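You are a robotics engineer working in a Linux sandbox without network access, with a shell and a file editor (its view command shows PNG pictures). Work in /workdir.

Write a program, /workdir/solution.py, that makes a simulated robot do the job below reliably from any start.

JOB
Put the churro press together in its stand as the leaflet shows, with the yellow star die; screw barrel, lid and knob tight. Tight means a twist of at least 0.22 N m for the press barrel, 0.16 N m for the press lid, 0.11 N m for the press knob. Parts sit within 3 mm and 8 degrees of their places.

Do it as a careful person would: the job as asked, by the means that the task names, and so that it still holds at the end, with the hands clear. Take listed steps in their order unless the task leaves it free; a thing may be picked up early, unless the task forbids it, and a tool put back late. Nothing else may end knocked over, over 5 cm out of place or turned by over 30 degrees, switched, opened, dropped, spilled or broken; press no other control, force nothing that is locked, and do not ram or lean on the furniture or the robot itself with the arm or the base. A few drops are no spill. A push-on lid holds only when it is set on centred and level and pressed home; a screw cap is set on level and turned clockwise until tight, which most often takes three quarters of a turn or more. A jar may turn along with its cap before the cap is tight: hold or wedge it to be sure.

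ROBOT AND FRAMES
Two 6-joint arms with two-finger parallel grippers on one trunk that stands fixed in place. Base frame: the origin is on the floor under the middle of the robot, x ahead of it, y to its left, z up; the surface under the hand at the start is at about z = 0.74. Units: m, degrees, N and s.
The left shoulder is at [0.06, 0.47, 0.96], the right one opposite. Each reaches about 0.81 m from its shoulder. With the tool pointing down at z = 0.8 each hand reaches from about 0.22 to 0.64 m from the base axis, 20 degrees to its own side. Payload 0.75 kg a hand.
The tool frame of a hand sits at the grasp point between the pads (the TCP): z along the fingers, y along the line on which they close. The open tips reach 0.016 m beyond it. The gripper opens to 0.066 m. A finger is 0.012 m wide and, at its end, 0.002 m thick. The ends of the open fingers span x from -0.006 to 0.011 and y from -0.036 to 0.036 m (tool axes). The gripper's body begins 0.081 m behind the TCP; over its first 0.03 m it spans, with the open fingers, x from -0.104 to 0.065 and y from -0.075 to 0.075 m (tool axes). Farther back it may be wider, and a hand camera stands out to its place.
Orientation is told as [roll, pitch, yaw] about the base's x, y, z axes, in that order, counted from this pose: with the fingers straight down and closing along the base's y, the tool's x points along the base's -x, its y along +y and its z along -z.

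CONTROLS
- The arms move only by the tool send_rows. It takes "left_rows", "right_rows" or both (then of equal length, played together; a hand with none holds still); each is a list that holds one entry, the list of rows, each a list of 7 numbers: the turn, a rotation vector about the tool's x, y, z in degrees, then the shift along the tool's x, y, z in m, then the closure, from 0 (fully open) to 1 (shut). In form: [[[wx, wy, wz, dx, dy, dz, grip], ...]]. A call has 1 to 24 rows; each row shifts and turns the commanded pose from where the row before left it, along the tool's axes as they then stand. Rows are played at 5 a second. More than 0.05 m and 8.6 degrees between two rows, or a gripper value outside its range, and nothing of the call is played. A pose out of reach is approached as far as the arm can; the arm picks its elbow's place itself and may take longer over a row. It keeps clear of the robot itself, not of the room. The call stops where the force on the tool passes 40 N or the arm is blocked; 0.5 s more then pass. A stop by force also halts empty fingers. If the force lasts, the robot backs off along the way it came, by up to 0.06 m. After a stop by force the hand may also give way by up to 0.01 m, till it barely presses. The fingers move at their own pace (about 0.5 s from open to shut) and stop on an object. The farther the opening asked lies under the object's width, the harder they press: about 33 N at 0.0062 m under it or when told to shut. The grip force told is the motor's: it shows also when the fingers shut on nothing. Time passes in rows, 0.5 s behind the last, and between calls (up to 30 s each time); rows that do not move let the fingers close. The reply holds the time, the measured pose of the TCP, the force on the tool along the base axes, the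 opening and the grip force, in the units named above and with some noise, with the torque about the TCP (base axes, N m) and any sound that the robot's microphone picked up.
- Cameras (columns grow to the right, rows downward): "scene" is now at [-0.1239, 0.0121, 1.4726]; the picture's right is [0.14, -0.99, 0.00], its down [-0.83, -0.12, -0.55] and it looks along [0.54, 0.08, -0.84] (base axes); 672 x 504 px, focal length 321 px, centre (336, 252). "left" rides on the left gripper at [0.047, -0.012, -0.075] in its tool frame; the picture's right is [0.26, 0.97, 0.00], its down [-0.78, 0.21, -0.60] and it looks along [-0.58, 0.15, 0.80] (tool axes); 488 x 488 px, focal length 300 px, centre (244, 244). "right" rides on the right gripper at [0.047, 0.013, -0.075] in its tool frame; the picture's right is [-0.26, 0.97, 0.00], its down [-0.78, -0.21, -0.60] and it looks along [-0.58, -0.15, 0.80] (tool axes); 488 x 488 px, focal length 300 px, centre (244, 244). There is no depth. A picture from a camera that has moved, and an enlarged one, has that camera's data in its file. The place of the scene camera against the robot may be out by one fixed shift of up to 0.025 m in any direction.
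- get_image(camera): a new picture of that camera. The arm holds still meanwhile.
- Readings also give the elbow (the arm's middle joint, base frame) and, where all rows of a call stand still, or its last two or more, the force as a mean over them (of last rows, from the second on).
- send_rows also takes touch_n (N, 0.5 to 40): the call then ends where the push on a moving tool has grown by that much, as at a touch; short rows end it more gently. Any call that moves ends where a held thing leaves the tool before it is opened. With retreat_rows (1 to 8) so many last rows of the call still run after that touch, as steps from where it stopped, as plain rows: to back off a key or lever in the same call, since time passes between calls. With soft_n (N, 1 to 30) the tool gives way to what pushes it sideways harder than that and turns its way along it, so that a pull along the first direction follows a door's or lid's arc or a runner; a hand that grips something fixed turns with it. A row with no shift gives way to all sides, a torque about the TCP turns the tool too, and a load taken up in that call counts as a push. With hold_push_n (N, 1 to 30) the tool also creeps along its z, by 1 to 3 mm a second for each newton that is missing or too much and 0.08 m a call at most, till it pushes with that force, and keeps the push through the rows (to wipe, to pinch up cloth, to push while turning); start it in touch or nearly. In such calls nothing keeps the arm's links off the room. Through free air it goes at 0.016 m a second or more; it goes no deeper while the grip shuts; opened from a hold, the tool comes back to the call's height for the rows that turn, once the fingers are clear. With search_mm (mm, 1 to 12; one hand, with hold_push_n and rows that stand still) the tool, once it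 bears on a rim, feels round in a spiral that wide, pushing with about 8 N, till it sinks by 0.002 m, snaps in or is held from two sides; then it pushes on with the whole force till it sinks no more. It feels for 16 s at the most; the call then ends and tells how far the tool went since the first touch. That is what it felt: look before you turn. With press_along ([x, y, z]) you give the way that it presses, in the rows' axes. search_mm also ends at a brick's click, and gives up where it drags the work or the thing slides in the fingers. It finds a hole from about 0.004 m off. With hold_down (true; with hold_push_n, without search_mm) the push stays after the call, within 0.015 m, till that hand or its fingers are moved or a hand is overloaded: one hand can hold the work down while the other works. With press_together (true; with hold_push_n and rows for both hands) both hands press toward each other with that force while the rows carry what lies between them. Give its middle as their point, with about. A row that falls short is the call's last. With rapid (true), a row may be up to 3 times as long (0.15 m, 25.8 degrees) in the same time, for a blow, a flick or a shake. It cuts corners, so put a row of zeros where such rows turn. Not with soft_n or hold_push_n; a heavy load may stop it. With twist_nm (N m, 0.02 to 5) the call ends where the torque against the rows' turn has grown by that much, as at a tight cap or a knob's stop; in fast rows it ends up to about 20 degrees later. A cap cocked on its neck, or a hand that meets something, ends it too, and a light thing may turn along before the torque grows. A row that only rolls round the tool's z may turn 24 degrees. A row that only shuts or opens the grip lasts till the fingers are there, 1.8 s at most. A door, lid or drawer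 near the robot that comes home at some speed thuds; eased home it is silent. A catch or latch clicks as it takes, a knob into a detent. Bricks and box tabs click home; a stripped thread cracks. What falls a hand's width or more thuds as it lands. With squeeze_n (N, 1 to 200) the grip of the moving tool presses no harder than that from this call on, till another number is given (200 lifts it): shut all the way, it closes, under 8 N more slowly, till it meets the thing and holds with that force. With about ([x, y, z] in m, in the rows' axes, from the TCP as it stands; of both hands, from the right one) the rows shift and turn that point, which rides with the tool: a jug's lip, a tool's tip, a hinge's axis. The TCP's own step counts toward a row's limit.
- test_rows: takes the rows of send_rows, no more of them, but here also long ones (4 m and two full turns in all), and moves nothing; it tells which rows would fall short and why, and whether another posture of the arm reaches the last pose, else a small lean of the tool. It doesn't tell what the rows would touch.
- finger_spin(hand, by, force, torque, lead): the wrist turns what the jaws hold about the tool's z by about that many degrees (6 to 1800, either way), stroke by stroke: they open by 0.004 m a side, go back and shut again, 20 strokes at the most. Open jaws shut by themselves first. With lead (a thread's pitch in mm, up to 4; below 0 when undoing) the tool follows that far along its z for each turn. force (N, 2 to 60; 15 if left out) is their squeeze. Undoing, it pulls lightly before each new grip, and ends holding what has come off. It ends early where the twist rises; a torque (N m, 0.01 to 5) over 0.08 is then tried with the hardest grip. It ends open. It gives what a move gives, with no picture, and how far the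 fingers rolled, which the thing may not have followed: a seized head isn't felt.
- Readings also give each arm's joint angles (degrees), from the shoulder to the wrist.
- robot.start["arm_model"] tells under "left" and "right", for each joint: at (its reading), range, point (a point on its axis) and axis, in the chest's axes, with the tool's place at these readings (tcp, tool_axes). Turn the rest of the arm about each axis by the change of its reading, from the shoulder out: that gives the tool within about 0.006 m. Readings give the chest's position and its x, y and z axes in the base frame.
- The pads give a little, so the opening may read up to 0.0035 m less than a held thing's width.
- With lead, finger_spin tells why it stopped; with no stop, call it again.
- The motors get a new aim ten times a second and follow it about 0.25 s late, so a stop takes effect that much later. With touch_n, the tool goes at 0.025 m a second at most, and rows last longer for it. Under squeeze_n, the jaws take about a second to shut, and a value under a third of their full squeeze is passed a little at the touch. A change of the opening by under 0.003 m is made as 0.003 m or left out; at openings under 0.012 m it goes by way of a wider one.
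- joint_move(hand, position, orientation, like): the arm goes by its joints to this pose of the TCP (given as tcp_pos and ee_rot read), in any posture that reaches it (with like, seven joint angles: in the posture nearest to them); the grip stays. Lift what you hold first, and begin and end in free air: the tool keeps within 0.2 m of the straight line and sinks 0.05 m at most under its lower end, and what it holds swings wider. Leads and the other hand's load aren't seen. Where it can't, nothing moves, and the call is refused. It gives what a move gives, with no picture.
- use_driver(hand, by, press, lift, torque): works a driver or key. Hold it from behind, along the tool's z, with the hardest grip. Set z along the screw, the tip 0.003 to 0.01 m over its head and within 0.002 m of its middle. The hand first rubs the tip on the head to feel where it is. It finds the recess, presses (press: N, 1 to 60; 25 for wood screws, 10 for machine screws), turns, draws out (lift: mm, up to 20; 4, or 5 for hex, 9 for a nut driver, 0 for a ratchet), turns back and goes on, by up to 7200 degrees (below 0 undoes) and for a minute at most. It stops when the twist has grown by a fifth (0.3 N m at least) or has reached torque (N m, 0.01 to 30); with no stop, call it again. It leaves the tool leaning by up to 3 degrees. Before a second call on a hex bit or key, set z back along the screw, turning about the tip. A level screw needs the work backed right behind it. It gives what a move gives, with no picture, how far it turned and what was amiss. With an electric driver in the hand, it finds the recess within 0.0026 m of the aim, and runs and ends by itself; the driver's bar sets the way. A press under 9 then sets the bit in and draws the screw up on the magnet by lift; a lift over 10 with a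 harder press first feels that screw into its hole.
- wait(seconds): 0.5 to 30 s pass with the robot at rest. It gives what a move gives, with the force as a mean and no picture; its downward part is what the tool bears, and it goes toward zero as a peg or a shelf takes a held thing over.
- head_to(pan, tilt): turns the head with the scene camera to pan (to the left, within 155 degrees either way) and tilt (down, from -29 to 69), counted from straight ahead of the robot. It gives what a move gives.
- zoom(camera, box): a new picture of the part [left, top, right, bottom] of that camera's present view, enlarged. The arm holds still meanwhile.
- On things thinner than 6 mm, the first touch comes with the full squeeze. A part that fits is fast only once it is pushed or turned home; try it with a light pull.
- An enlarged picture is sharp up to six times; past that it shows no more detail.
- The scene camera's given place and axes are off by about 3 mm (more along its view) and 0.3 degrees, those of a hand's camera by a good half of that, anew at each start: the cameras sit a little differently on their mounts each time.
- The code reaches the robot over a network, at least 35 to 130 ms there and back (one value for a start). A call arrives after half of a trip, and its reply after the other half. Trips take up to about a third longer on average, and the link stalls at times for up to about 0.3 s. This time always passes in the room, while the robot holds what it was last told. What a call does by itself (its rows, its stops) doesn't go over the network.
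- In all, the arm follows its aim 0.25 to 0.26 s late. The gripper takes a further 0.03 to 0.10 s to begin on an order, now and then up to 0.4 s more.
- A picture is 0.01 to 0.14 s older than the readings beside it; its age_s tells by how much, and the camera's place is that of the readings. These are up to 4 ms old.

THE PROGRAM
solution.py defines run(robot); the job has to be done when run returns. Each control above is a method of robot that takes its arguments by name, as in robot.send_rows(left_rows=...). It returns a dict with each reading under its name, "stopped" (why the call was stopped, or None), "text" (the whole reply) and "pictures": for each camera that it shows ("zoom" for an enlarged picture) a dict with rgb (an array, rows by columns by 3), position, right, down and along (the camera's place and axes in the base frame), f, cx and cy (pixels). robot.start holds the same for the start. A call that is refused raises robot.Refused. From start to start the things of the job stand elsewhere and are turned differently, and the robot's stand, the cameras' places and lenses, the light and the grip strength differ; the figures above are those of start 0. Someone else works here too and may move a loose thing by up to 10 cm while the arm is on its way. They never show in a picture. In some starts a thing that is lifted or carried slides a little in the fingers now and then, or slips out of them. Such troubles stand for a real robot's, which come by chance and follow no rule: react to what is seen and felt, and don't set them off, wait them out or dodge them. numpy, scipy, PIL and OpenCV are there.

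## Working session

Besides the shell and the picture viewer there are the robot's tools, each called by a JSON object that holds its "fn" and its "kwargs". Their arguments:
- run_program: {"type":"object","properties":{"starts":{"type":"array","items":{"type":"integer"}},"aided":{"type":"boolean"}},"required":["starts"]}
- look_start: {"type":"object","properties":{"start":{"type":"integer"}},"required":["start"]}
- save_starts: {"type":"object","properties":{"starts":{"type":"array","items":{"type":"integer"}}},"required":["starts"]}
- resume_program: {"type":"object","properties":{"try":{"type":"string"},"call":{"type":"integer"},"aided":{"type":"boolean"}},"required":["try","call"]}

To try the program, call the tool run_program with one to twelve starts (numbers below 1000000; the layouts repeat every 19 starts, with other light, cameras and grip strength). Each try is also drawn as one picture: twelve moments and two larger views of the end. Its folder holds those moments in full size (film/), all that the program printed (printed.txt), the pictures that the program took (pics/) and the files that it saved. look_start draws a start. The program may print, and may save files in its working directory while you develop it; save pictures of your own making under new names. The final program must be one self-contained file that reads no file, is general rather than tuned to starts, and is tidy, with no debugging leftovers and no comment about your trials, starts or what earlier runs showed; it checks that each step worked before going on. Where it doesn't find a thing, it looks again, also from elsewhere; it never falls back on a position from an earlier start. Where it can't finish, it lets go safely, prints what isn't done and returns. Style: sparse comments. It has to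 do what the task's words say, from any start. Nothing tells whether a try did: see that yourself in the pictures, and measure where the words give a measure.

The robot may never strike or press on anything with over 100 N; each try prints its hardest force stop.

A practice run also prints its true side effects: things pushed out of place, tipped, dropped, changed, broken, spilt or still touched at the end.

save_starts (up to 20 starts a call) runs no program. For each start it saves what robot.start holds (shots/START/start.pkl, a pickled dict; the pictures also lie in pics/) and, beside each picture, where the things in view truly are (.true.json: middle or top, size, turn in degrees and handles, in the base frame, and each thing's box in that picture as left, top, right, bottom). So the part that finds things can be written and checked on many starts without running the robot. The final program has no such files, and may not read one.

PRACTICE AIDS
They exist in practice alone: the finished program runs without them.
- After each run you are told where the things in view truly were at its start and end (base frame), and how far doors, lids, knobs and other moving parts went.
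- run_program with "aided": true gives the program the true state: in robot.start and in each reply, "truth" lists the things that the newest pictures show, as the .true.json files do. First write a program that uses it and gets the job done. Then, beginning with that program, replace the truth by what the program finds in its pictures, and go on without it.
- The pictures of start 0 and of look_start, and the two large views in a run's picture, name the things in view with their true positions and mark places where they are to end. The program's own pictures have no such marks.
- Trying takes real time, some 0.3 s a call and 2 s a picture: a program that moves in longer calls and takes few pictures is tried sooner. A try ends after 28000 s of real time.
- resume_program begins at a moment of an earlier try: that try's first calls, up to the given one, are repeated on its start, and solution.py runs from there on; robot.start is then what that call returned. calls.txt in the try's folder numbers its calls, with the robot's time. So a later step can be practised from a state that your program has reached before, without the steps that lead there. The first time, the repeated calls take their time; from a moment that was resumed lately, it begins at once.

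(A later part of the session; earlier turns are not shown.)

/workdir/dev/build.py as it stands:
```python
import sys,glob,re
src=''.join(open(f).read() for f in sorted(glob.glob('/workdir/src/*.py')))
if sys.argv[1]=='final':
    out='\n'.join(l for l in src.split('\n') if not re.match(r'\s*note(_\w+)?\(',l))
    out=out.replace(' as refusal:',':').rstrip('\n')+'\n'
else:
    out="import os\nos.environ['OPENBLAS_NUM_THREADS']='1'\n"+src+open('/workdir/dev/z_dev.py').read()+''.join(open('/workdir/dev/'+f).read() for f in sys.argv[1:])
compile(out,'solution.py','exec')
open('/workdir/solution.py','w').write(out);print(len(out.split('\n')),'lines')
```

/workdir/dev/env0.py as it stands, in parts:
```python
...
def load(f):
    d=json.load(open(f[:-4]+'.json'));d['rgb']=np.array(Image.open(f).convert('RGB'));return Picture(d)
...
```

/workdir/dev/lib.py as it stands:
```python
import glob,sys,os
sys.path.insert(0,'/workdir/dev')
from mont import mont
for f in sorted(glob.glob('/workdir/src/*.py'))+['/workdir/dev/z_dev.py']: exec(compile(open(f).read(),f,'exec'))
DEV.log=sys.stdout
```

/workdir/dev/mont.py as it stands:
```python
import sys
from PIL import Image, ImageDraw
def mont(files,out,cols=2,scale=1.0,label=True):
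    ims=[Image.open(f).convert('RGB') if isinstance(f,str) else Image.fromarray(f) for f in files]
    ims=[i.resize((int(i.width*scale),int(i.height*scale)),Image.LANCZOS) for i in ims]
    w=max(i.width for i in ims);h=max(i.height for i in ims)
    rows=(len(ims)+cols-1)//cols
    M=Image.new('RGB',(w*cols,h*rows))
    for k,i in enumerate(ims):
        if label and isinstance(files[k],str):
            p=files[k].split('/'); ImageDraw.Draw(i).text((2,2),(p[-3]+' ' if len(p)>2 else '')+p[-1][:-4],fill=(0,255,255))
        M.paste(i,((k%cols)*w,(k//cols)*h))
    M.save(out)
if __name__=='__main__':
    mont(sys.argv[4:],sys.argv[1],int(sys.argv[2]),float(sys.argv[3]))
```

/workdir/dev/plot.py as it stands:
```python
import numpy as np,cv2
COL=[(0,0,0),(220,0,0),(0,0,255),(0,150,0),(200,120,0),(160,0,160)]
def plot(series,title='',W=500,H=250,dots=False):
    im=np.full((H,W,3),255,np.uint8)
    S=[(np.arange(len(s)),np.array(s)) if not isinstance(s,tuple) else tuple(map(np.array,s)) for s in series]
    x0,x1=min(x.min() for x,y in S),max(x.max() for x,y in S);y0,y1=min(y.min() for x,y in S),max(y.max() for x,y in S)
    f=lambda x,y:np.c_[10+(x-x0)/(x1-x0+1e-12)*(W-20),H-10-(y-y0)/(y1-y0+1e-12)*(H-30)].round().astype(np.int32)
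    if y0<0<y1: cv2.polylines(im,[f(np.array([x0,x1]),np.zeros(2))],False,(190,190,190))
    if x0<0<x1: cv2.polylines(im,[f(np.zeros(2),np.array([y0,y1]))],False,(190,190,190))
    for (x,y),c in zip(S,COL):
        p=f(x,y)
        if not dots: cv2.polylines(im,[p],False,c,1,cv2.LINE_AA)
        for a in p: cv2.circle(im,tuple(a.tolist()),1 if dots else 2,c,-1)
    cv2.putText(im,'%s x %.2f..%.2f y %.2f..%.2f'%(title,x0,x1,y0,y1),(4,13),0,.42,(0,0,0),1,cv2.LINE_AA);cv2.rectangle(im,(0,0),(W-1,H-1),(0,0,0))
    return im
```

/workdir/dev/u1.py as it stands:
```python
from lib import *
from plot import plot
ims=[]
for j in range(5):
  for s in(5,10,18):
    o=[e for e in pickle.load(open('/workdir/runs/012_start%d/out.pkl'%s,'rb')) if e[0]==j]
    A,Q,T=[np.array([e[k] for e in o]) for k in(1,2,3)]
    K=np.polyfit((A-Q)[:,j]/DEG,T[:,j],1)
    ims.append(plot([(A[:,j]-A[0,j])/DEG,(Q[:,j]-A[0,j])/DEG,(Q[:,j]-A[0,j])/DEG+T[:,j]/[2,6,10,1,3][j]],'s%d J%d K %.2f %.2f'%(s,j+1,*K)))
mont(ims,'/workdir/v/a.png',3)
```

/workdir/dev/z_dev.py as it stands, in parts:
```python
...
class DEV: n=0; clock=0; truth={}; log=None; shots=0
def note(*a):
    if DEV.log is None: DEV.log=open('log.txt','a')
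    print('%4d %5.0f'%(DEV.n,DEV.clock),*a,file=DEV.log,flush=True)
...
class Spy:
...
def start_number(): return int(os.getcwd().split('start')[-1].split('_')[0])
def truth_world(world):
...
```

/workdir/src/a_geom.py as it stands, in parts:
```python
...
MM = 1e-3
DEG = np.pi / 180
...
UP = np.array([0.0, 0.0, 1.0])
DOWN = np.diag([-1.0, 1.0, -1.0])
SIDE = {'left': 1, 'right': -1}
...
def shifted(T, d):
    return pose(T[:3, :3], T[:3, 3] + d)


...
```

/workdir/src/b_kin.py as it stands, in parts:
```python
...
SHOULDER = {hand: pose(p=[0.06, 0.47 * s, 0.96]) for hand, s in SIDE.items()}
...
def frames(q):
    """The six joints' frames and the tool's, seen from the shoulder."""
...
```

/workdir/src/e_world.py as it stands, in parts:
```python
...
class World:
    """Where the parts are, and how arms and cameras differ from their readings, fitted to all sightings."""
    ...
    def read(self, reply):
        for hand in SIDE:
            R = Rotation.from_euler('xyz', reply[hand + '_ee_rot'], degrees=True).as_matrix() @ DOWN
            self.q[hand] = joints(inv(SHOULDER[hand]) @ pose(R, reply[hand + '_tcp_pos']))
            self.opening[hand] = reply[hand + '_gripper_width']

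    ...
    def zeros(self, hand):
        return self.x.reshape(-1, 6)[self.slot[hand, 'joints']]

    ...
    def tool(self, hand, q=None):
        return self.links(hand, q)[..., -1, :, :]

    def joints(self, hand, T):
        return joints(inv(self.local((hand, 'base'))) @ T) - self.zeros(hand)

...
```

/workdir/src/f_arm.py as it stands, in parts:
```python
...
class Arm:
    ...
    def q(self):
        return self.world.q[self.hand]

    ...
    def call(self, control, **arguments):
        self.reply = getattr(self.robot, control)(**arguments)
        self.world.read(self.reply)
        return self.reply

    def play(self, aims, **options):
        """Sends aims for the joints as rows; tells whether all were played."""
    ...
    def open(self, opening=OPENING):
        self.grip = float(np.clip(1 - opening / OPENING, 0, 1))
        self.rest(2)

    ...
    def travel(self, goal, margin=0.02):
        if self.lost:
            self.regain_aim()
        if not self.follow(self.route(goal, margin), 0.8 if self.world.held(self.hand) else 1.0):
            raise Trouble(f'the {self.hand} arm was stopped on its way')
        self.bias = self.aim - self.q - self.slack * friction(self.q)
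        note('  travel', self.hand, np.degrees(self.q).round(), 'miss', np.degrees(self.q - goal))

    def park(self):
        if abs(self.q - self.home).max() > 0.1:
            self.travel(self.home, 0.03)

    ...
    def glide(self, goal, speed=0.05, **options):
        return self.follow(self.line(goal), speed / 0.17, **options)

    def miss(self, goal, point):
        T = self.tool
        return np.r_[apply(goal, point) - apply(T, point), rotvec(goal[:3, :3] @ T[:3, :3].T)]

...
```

{"fn": "run_program", "kwargs": {"starts": [5,10,18], "aided": true}}

```text
start 5: the program ran to its end; ended at 245 s after 245 calls; force stops 0; side effects: none; picture: runs/012_start5/film.png
truly, at the start (base frame, m): press stand middle [0.373, 0.21, 0.765], turned -86.0 degrees; nozzle ring middle [0.37, 0.362, 0.758], turned 158.0 degrees; star die middle [0.355, 0.535, 0.755], turned -2.0 degrees; sealing ring middle [0.383, 0.48, 0.756], turned -90.0 degrees; press piston middle [0.386, -0.075, 0.844], turned -23.0 degrees; handle bar middle [0.288, -0.01, 0.754], turned -90.0 degrees; press barrel middle [0.339, 0.041, 0.811], turned 171.0 degrees; press lid middle [0.397, -0.224, 0.751], turned 56.0 degrees; press knob middle [0.264, -0.157, 0.759], turned -132.0 degrees; barrel tray middle [0.338, -0.05, 0.749], turned -90.0 degrees; flat die middle [0.293, 0.35, 0.758], turned -90.0 degrees; nozzle tray middle [0.338, 0.43, 0.749], turned -90.0 degrees; round die middle [0.293, 0.51, 0.758], turned -90.0 degrees; churro press leaflet middle [0.635, 0.152, 0.873], turned -94.0 degrees
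truly, at the end (base frame, m): press stand middle [0.373, 0.21, 0.765], turned -86.0 degrees; nozzle ring middle [0.37, 0.362, 0.758], turned 158.0 degrees; star die middle [0.355, 0.535, 0.755], turned -2.0 degrees; sealing ring middle [0.383, 0.48, 0.756], turned -90.0 degrees; press piston middle [0.386, -0.075, 0.844], turned -23.0 degrees; handle bar middle [0.288, -0.01, 0.754], turned -90.0 degrees; press barrel middle [0.339, 0.041, 0.811], turned 171.0 degrees; press lid middle [0.397, -0.224, 0.751], turned 56.0 degrees; press knob middle [0.264, -0.157, 0.759], turned -132.0 degrees; churro press leaflet middle [0.635, 0.152, 0.873], turned -94.0 degrees; barrel tray middle [0.338, -0.05, 0.749], turned -90.0 degrees; flat die middle [0.293, 0.35, 0.758], turned -90.0 degrees; nozzle tray middle [0.338, 0.43, 0.749], turned -90.0 degrees

start 10: the program ran to its end; ended at 244 s after 245 calls; force stops 0; side effects: none; picture: runs/012_start10/film.png
truly, at the start (base frame, m): press stand middle [0.341, 0.147, 0.765], turned -69.0 degrees; nozzle ring middle [0.383, 0.32, 0.758], turned -90.0 degrees; star die middle [0.293, 0.38, 0.758], turned -90.0 degrees; sealing ring middle [0.383, 0.43, 0.756], turned -90.0 degrees; press piston middle [0.208, -0.12, 0.838], turned -11.0 degrees; handle bar middle [0.226, 0.018, 0.748], turned -89.0 degrees; press barrel middle [0.317, -0.009, 0.768], turned 172.0 degrees; press lid middle [0.383, -0.1, 0.757], turned -90.0 degrees; press knob middle [0.42, -0.216, 0.759], turned 155.0 degrees; nozzle tray middle [0.338, 0.38, 0.749], turned -90.0 degrees; flat die middle [0.293, 0.3, 0.758], turned -90.0 degrees; round die middle [0.293, 0.46, 0.758], turned -90.0 degrees; churro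 press leaflet middle [0.638, 0.14, 0.873], turned -90.0 degrees; barrel tray middle [0.338, -0.1, 0.749], turned -90.0 degrees; yellow t-shirt middle [0.591, 0.618, 0.777], its own corners (two of the hem, then the upper outer ends) [[0.588, 0.622, 0.769], [0.597, 0.613, 0.746], [0.612, 0.687, 0.746], [0.602, 0.538, 0.766]], the middle of its top edge [0.653, 0.622, 0.75], 21% lying open; white wash basket middle [0.598, 0.625, 0.78], turned 0.0 degrees
truly, at the end (base frame, m): press stand middle [0.341, 0.147, 0.765], turned -69.0 degrees; nozzle ring middle [0.383, 0.32, 0.758], turned -90.0 degrees; star die middle [0.293, 0.38, 0.758], turned -90.0 degrees; sealing ring middle [0.383, 0.43, 0.756], turned -90.0 degrees; press piston middle [0.208, -0.12, 0.838], turned -11.0 degrees; handle bar middle [0.226, 0.018, 0.748], turned -89.0 degrees; press barrel middle [0.317, -0.009, 0.768], turned 172.0 degrees; press lid middle [0.383, -0.1, 0.757], turned -90.0 degrees; press knob middle [0.42, -0.216, 0.759], turned 155.0 degrees; flat die middle [0.293, 0.3, 0.758], turned -90.0 degrees; nozzle tray middle [0.338, 0.38, 0.749], turned -90.0 degrees; barrel tray middle [0.338, -0.1, 0.749], turned -90.0 degrees; churro press leaflet middle [0.638, 0.14, 0.873], turned -90.0 degrees; round die middle [0.293, 0.46, 0.758], turned -90.0 degrees

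start 18: the program ran to its end; ended at 256 s after 245 calls; force stops 0; side effects: none; picture: runs/012_start18/film.png
truly, at the start (base frame, m): press stand middle [0.367, 0.139, 0.765], turned -20.0 degrees; nozzle ring middle [0.419, 0.36, 0.758], turned -162.0 degrees; star die middle [0.343, 0.38, 0.758], turned -90.0 degrees; sealing ring middle [0.433, 0.43, 0.756], turned -90.0 degrees; press piston middle [0.507, -0.199, 0.838], turned -159.0 degrees; handle bar middle [0.338, -0.06, 0.754], turned -90.0 degrees; press barrel middle [0.431, 0.002, 0.811], turned -146.0 degrees; press lid middle [0.466, -0.284, 0.751], turned 160.0 degrees; press knob middle [0.305, -0.174, 0.759], turned -26.0 degrees; barrel tray middle [0.388, -0.1, 0.749], turned -90.0 degrees; flat die middle [0.343, 0.3, 0.758], turned -90.0 degrees; nozzle tray middle [0.388, 0.38, 0.749], turned -90.0 degrees; round die middle [0.343, 0.46, 0.758], turned -90.0 degrees; churro press leaflet middle [0.687, 0.09, 0.873], turned -100.0 degrees
truly, at the end (base frame, m): press stand middle [0.367, 0.139, 0.765], turned -20.0 degrees; nozzle ring middle [0.419, 0.36, 0.758], turned -162.0 degrees; star die middle [0.343, 0.38, 0.758], turned -90.0 degrees; press piston middle [0.507, -0.199, 0.838], turned -159.0 degrees; handle bar middle [0.338, -0.06, 0.754], turned -90.0 degrees; press barrel middle [0.431, 0.002, 0.811], turned -146.0 degrees; press lid middle [0.466, -0.284, 0.751], turned 160.0 degrees; press knob middle [0.305, -0.174, 0.759], turned -26.0 degrees; round die middle [0.343, 0.46, 0.758], turned -90.0 degrees; flat die middle [0.343, 0.3, 0.758], turned -90.0 degrees; nozzle tray middle [0.388, 0.38, 0.749], turned -90.0 degrees; yellow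 t-shirt middle [0.641, 0.618, 0.777], its own corners (two of the hem, then the upper outer ends) [[0.638, 0.622, 0.769], [0.647, 0.613, 0.746], [0.663, 0.687, 0.746], [0.652, 0.538, 0.766]], the middle of its top edge [0.703, 0.622, 0.75], 21% lying open; white wash basket middle [0.648, 0.625, 0.78], turned 0.0 degrees
```

```bash
cd /workdir/dev; python3 u1.py; cat ../runs/012_start*/log.txt | cut -c1-200
```

```text
   1     1 regained [ 0.06  0.23 -0.06 -0.06  0.02  0.07]
   2     3   travel left [  5. -22. 109.   0.  94.   5.] miss [-0.22  0.17  0.6   0.38  0.21 -0.2 ]
   3     4 regained [ 0.    0.15  0.1   0.13 -0.06  0.02]
   4     8   travel right [ -4. -22. 109.   0.  94.  -4.] miss [0.35 0.66 0.03 0.12 0.33 0.36]
   5    12   travel left [-50.  16.  98.  -0.  66.   0.] miss [ 0.03  1.15  0.18 -0.33  0.07  0.07]
   1     1 regained [ 0.    0.05 -0.03  0.   -0.03  0.  ]
   2     4   travel left [  5. -22. 109.   0.  94.   5.] miss [0.07 0.43 0.29 0.28 0.16 0.09]
   3     5 regained [ 0.01  0.2   0.11 -0.04 -0.09  0.11]
   4     9   travel right [ -5. -22. 109.  -0.  94.  -5.] miss [-0.31  0.53  0.15 -0.19  0.31 -0.22]
   5    12   travel left [-20.   6. 139.   0.  36.  -1.] miss [-0.18  0.54  0.5   0.17 -0.14 -0.72]
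   1     1 regained [0. 0. 0. 0. 0. 0.]
   2     3   travel left [  5. -22. 109.  -0.  94.   5.] miss [-0.06  0.37  0.26 -0.22  0.29  0.13]
   3     4 regained [-0.02  0.22  0.19  0.05 -0.13 -0.03]
   4     8   travel right [ -5. -22. 109.   0.  94.  -5.] miss [0.2  0.72 0.19 0.12 0.11 0.11]
   5    12   travel left [-45.  23.  62.   0.  96.  -0.] miss [-0.06  1.38  0.22  0.4  -0.   -0.12]
```

View /workdir/v/a.png

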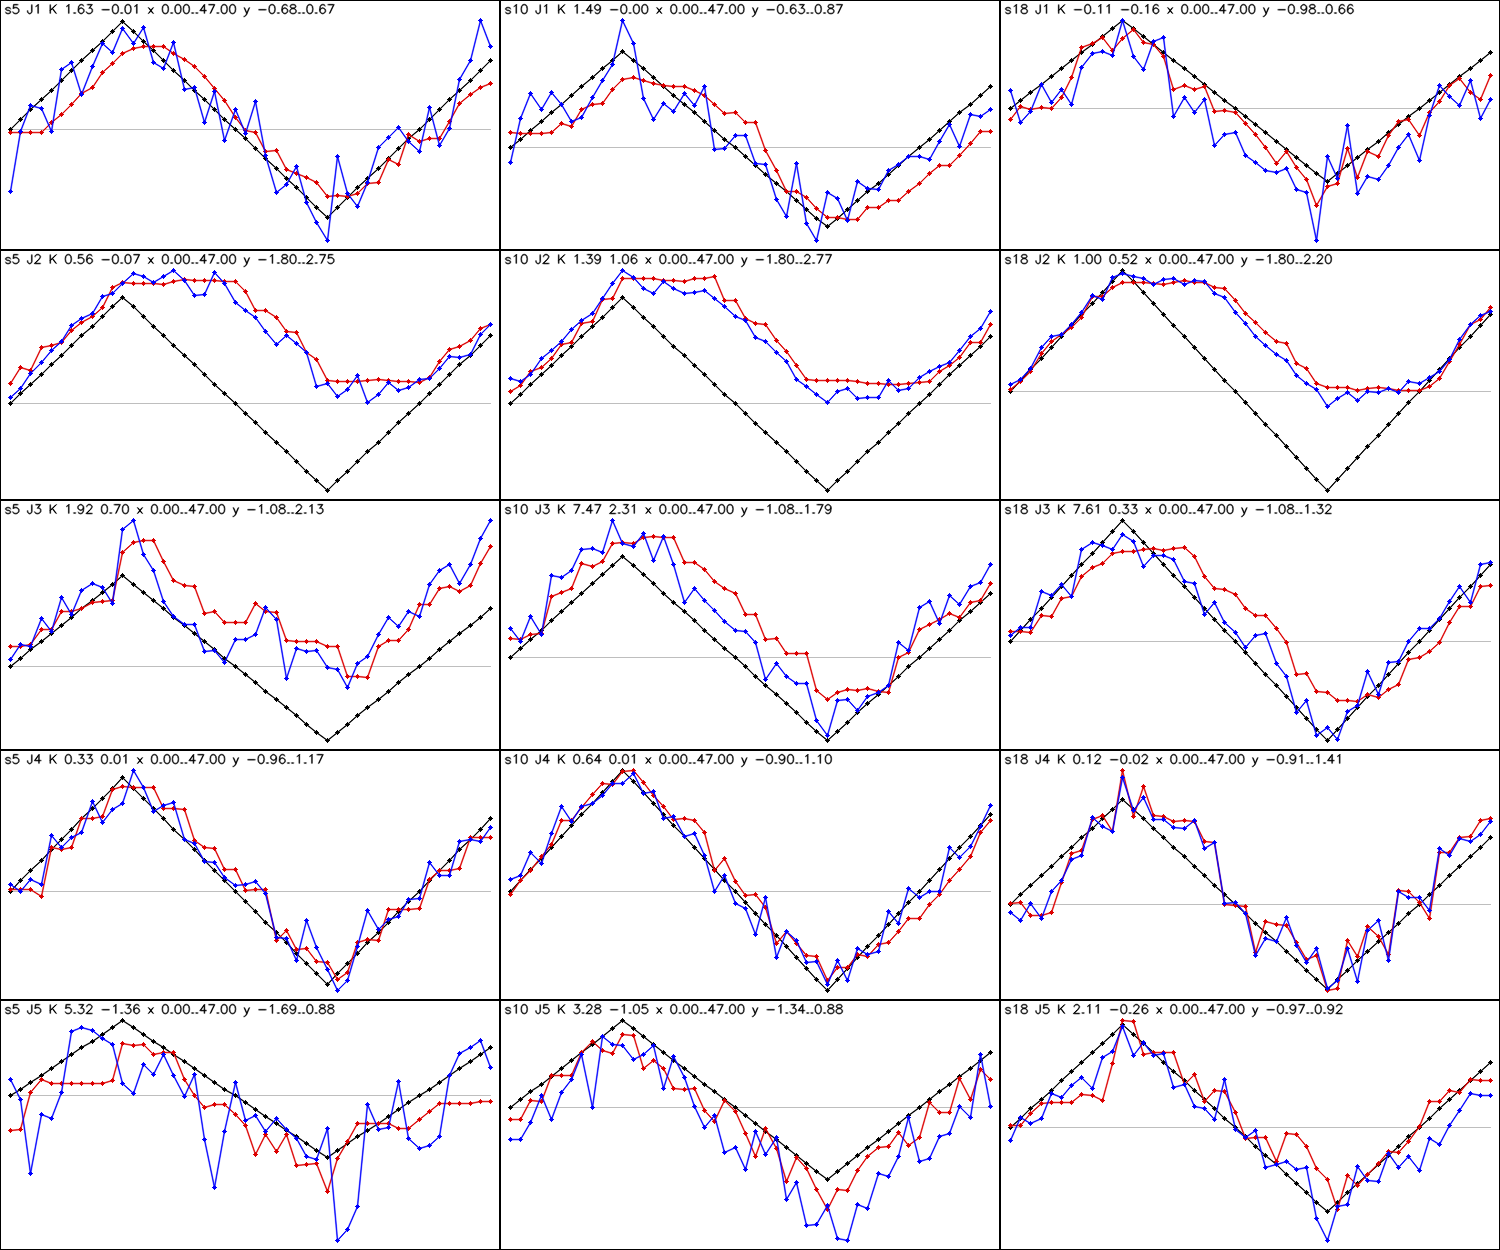

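```bash
cd /workdir && cat > dev/x3.py <<'EOF'
def run(robot):
    robot=Spy(robot);world=World();world.read(robot.start);arms={h:Arm(robot,world,h) for h in SIDE};truth_world(world)
    for a in arms.values(): a.lost=True;a.park()
    a=arms['left'];s=start_number();out=[]
    q0=np.radians({10:[-50,15,98,0,66,0],18:[-20,5,138,0,36,0],5:[-45,22,62,0,96,0]}[s])
    def rec(tag,T):
        out.append((tag,a.aim.copy(),a.q.copy(),a.miss(T,np.zeros(3)),DEV.clock))
    e6=np.eye(6)[5]*DEG
    for m in range(6):
        T0=world.tool('left',q0);a.travel(world.joints('left',shifted(T0,UP*.03)));a.glide(T0);lag=a.aim-a.q;T0=a.tool
        for k in range(36):
            T=shifted(T0,-UP*.001*max(0,k-9));t=world.joints('left',T)+lag
            if m==0: a.play([t])
            if m==1: a.play([t+1.2*e6,t])
            if m==2: a.play([t+5*e6,t])
            if m==3: a.play([t,t,t,t])
            if m==4: a.play([t+1.2*e6,t-1.2*e6,t+1.2*e6,t])
            if m==5:
                W=SHOULDER['left']@frames(t)[-1]
                try: a.call('joint_move',hand='left',position=W[:3,3].tolist(),orientation=Rotation.from_matrix(W[:3,:3]@DOWN).as_euler('xyz',degrees=True).tolist(),like=np.insert(np.degrees(t)*[-1,1,1,-1,1,-1],2,0).tolist());a.aim=t
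                except robot.Refused as e: note(e)
            rec(m,T)
    pickle.dump(out,open('out.pkl','wb'))
EOF
python3 dev/build.py x1.py x3.py; cat > dev/u2.py <<'EOF'
from lib import *
from plot import plot
ims=[]
for j in range(6):
  for s in(5,10):
    o=[e for e in pickle.load(open('/workdir/runs/013_start%d/out.pkl'%s,'rb')) if e[0]==j]
    A,Q,M,t=[np.array([e[k] for e in o]) for k in(1,2,3,4)]
    ims.append(plot(list(M[:,:3].T/MM),'s%d m%d dt %.2f'%(s,j,np.diff(t).mean()),400,200));ims.append(plot(list(M[:,3:].T/DEG),'rot',400,200))
    print(j,s,M[12:,:3].std(0)/MM,M[12:,3:].std(0)/DEG)
mont(ims,'/workdir/v/a.png',4)
EOF
```

```text
1044 lines
```

{"fn": "run_program", "kwargs": {"starts": [5,10], "aided": true}}

```text
start 5: the program ran to its end; ended at 253 s after 232 calls; force stops 0; side effects: none; picture: runs/013_start5/film.png
truly, at the start (base frame, m): press stand middle [0.373, 0.21, 0.765], turned -86.0 degrees; nozzle ring middle [0.37, 0.362, 0.758], turned 158.0 degrees; star die middle [0.355, 0.535, 0.755], turned -2.0 degrees; sealing ring middle [0.383, 0.48, 0.756], turned -90.0 degrees; press piston middle [0.386, -0.075, 0.844], turned -23.0 degrees; handle bar middle [0.288, -0.01, 0.754], turned -90.0 degrees; press barrel middle [0.339, 0.041, 0.811], turned 171.0 degrees; press lid middle [0.397, -0.224, 0.751], turned 56.0 degrees; press knob middle [0.264, -0.157, 0.759], turned -132.0 degrees; barrel tray middle [0.338, -0.05, 0.749], turned -90.0 degrees; flat die middle [0.293, 0.35, 0.758], turned -90.0 degrees; nozzle tray middle [0.338, 0.43, 0.749], turned -90.0 degrees; round die middle [0.293, 0.51, 0.758], turned -90.0 degrees; churro press leaflet middle [0.635, 0.152, 0.873], turned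 -94.0 degrees
truly, at the end (base frame, m): press stand middle [0.373, 0.21, 0.765], turned -86.0 degrees; nozzle ring middle [0.37, 0.362, 0.758], turned 158.0 degrees; star die middle [0.355, 0.535, 0.755], turned -2.0 degrees; sealing ring middle [0.383, 0.48, 0.756], turned -90.0 degrees; press piston middle [0.386, -0.075, 0.844], turned -23.0 degrees; handle bar middle [0.288, -0.01, 0.754], turned -90.0 degrees; press barrel middle [0.339, 0.041, 0.811], turned 171.0 degrees; press lid middle [0.397, -0.224, 0.751], turned 56.0 degrees; press knob middle [0.264, -0.157, 0.759], turned -132.0 degrees; churro press leaflet middle [0.635, 0.152, 0.873], turned -94.0 degrees; barrel tray middle [0.338, -0.05, 0.749], turned -90.0 degrees; flat die middle [0.293, 0.35, 0.758], turned -90.0 degrees; nozzle tray middle [0.338, 0.43, 0.749], turned -90.0 degrees

start 10: the program ran to its end; ended at 254 s after 232 calls; force stops 0; side effects: none; picture: runs/013_start10/film.png
truly, at the start (base frame, m): press stand middle [0.341, 0.147, 0.765], turned -69.0 degrees; nozzle ring middle [0.383, 0.32, 0.758], turned -90.0 degrees; star die middle [0.293, 0.38, 0.758], turned -90.0 degrees; sealing ring middle [0.383, 0.43, 0.756], turned -90.0 degrees; press piston middle [0.208, -0.12, 0.838], turned -11.0 degrees; handle bar middle [0.226, 0.018, 0.748], turned -89.0 degrees; press barrel middle [0.317, -0.009, 0.768], turned 172.0 degrees; press lid middle [0.383, -0.1, 0.757], turned -90.0 degrees; press knob middle [0.42, -0.216, 0.759], turned 155.0 degrees; nozzle tray middle [0.338, 0.38, 0.749], turned -90.0 degrees; flat die middle [0.293, 0.3, 0.758], turned -90.0 degrees; round die middle [0.293, 0.46, 0.758], turned -90.0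 degrees; churro press leaflet middle [0.638, 0.14, 0.873], turned -90.0 degrees; barrel tray middle [0.338, -0.1, 0.749], turned -90.0 degrees; yellow t-shirt middle [0.591, 0.618, 0.777], its own corners (two of the hem, then the upper outer ends) [[0.588, 0.622, 0.769], [0.597, 0.613, 0.746], [0.612, 0.687, 0.746], [0.602, 0.538, 0.766]], the middle of its top edge [0.653, 0.622, 0.75], 21% lying open; white wash basket middle [0.598, 0.625, 0.78], turned 0.0 degrees
truly, at the end (base frame, m): press stand middle [0.341, 0.147, 0.765], turned -69.0 degrees; nozzle ring middle [0.383, 0.32, 0.758], turned -90.0 degrees; star die middle [0.293, 0.38, 0.758], turned -90.0 degrees; sealing ring middle [0.383, 0.43, 0.756], turned -90.0 degrees; press piston middle [0.208, -0.12, 0.838], turned -11.0 degrees; handle bar middle [0.226, 0.018, 0.748], turned -89.0 degrees; press barrel middle [0.317, -0.009, 0.768], turned 172.0 degrees; press lid middle [0.383, -0.1, 0.757], turned -90.0 degrees; press knob middle [0.42, -0.216, 0.759], turned 155.0 degrees; flat die middle [0.293, 0.3, 0.758], turned -90.0 degrees; nozzle tray middle [0.338, 0.38, 0.749], turned -90.0 degrees; barrel tray middle [0.338, -0.1, 0.749], turned -90.0 degrees; churro press leaflet middle [0.638, 0.14, 0.873], turned -90.0 degrees; round die middle [0.293, 0.46, 0.758], turned -90.0 degrees
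```

```bash
cd /workdir/dev; python3 u2.py; cat ../runs/013_start5/log.txt | cut -c1-200 | head -20
```

```text
0 5 [0.2  0.25 0.81] [0.06 0.06 0.04]
0 10 [0.2  0.22 0.42] [0.04 0.03 0.05]
1 5 [0.19 0.37 1.21] [0.05 0.06 0.17]
1 10 [0.58 0.44 0.7 ] [0.14 0.12 0.18]
2 5 [0.24 0.3  0.96] [0.06 0.07 0.1 ]
2 10 [0.46 0.41 0.71] [0.14 0.13 0.19]
3 5 [0.19 0.2  0.49] [0.03 0.03 0.  ]
3 10 [0.27 0.38 0.54] [0.06 0.04 0.07]
4 5 [0.2  0.3  0.98] [0.04 0.05 0.12]
4 10 [0.41 0.48 0.53] [0.14 0.09 0.14]
5 5 [0.59 0.55 0.64] [0.19 0.18 0.  ]
5 10 [0.21 0.14 0.69] [0.08 0.07 0.  ]
   1     1 regained [0. 0. 0. 0. 0. 0.]
   2     3   travel left [  5. -22. 109.  -0.  94.   5.] miss [ 0.07  0.3   0.24 -0.23  0.28  0.06]
   3     4 regained [-0.04  0.29  0.14  0.08 -0.02 -0.04]
   4     8   travel right [ -4. -22. 109.  -0.  94.  -5.] miss [ 0.32  0.39  0.46 -0.16 -0.05  0.21]
   5    12   travel left [-45.  25.  54.   0. 103.  -0.] miss [-0.09  1.57 -0.15  0.3   0.28 -0.02]
  43    43   travel left [-45.  23.  55.   0. 102.   0.] miss [-0.03  0.11  0.69  0.1  -0.5   0.1 ]
  81    81   travel left [-45.  23.  55.   0. 102.  -0.] miss [-0.14  0.19  0.87  0.4  -0.56 -0.36]
 119   119   travel left [-45.  23.  55.   0. 102.  -0.] miss [-0.13  0.21  0.65  0.2  -0.36 -0.29]
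 157   172   travel left [-45.  23.  55.  -0. 102.   0.] miss [-0.    0.22  0.29 -0.3  -0.1   0.33]
 195   224   travel left [-45.  24.  54.  -0. 103.  -0.] miss [-0.18  0.67 -0.01 -0.41  0.24 -0.08]
```

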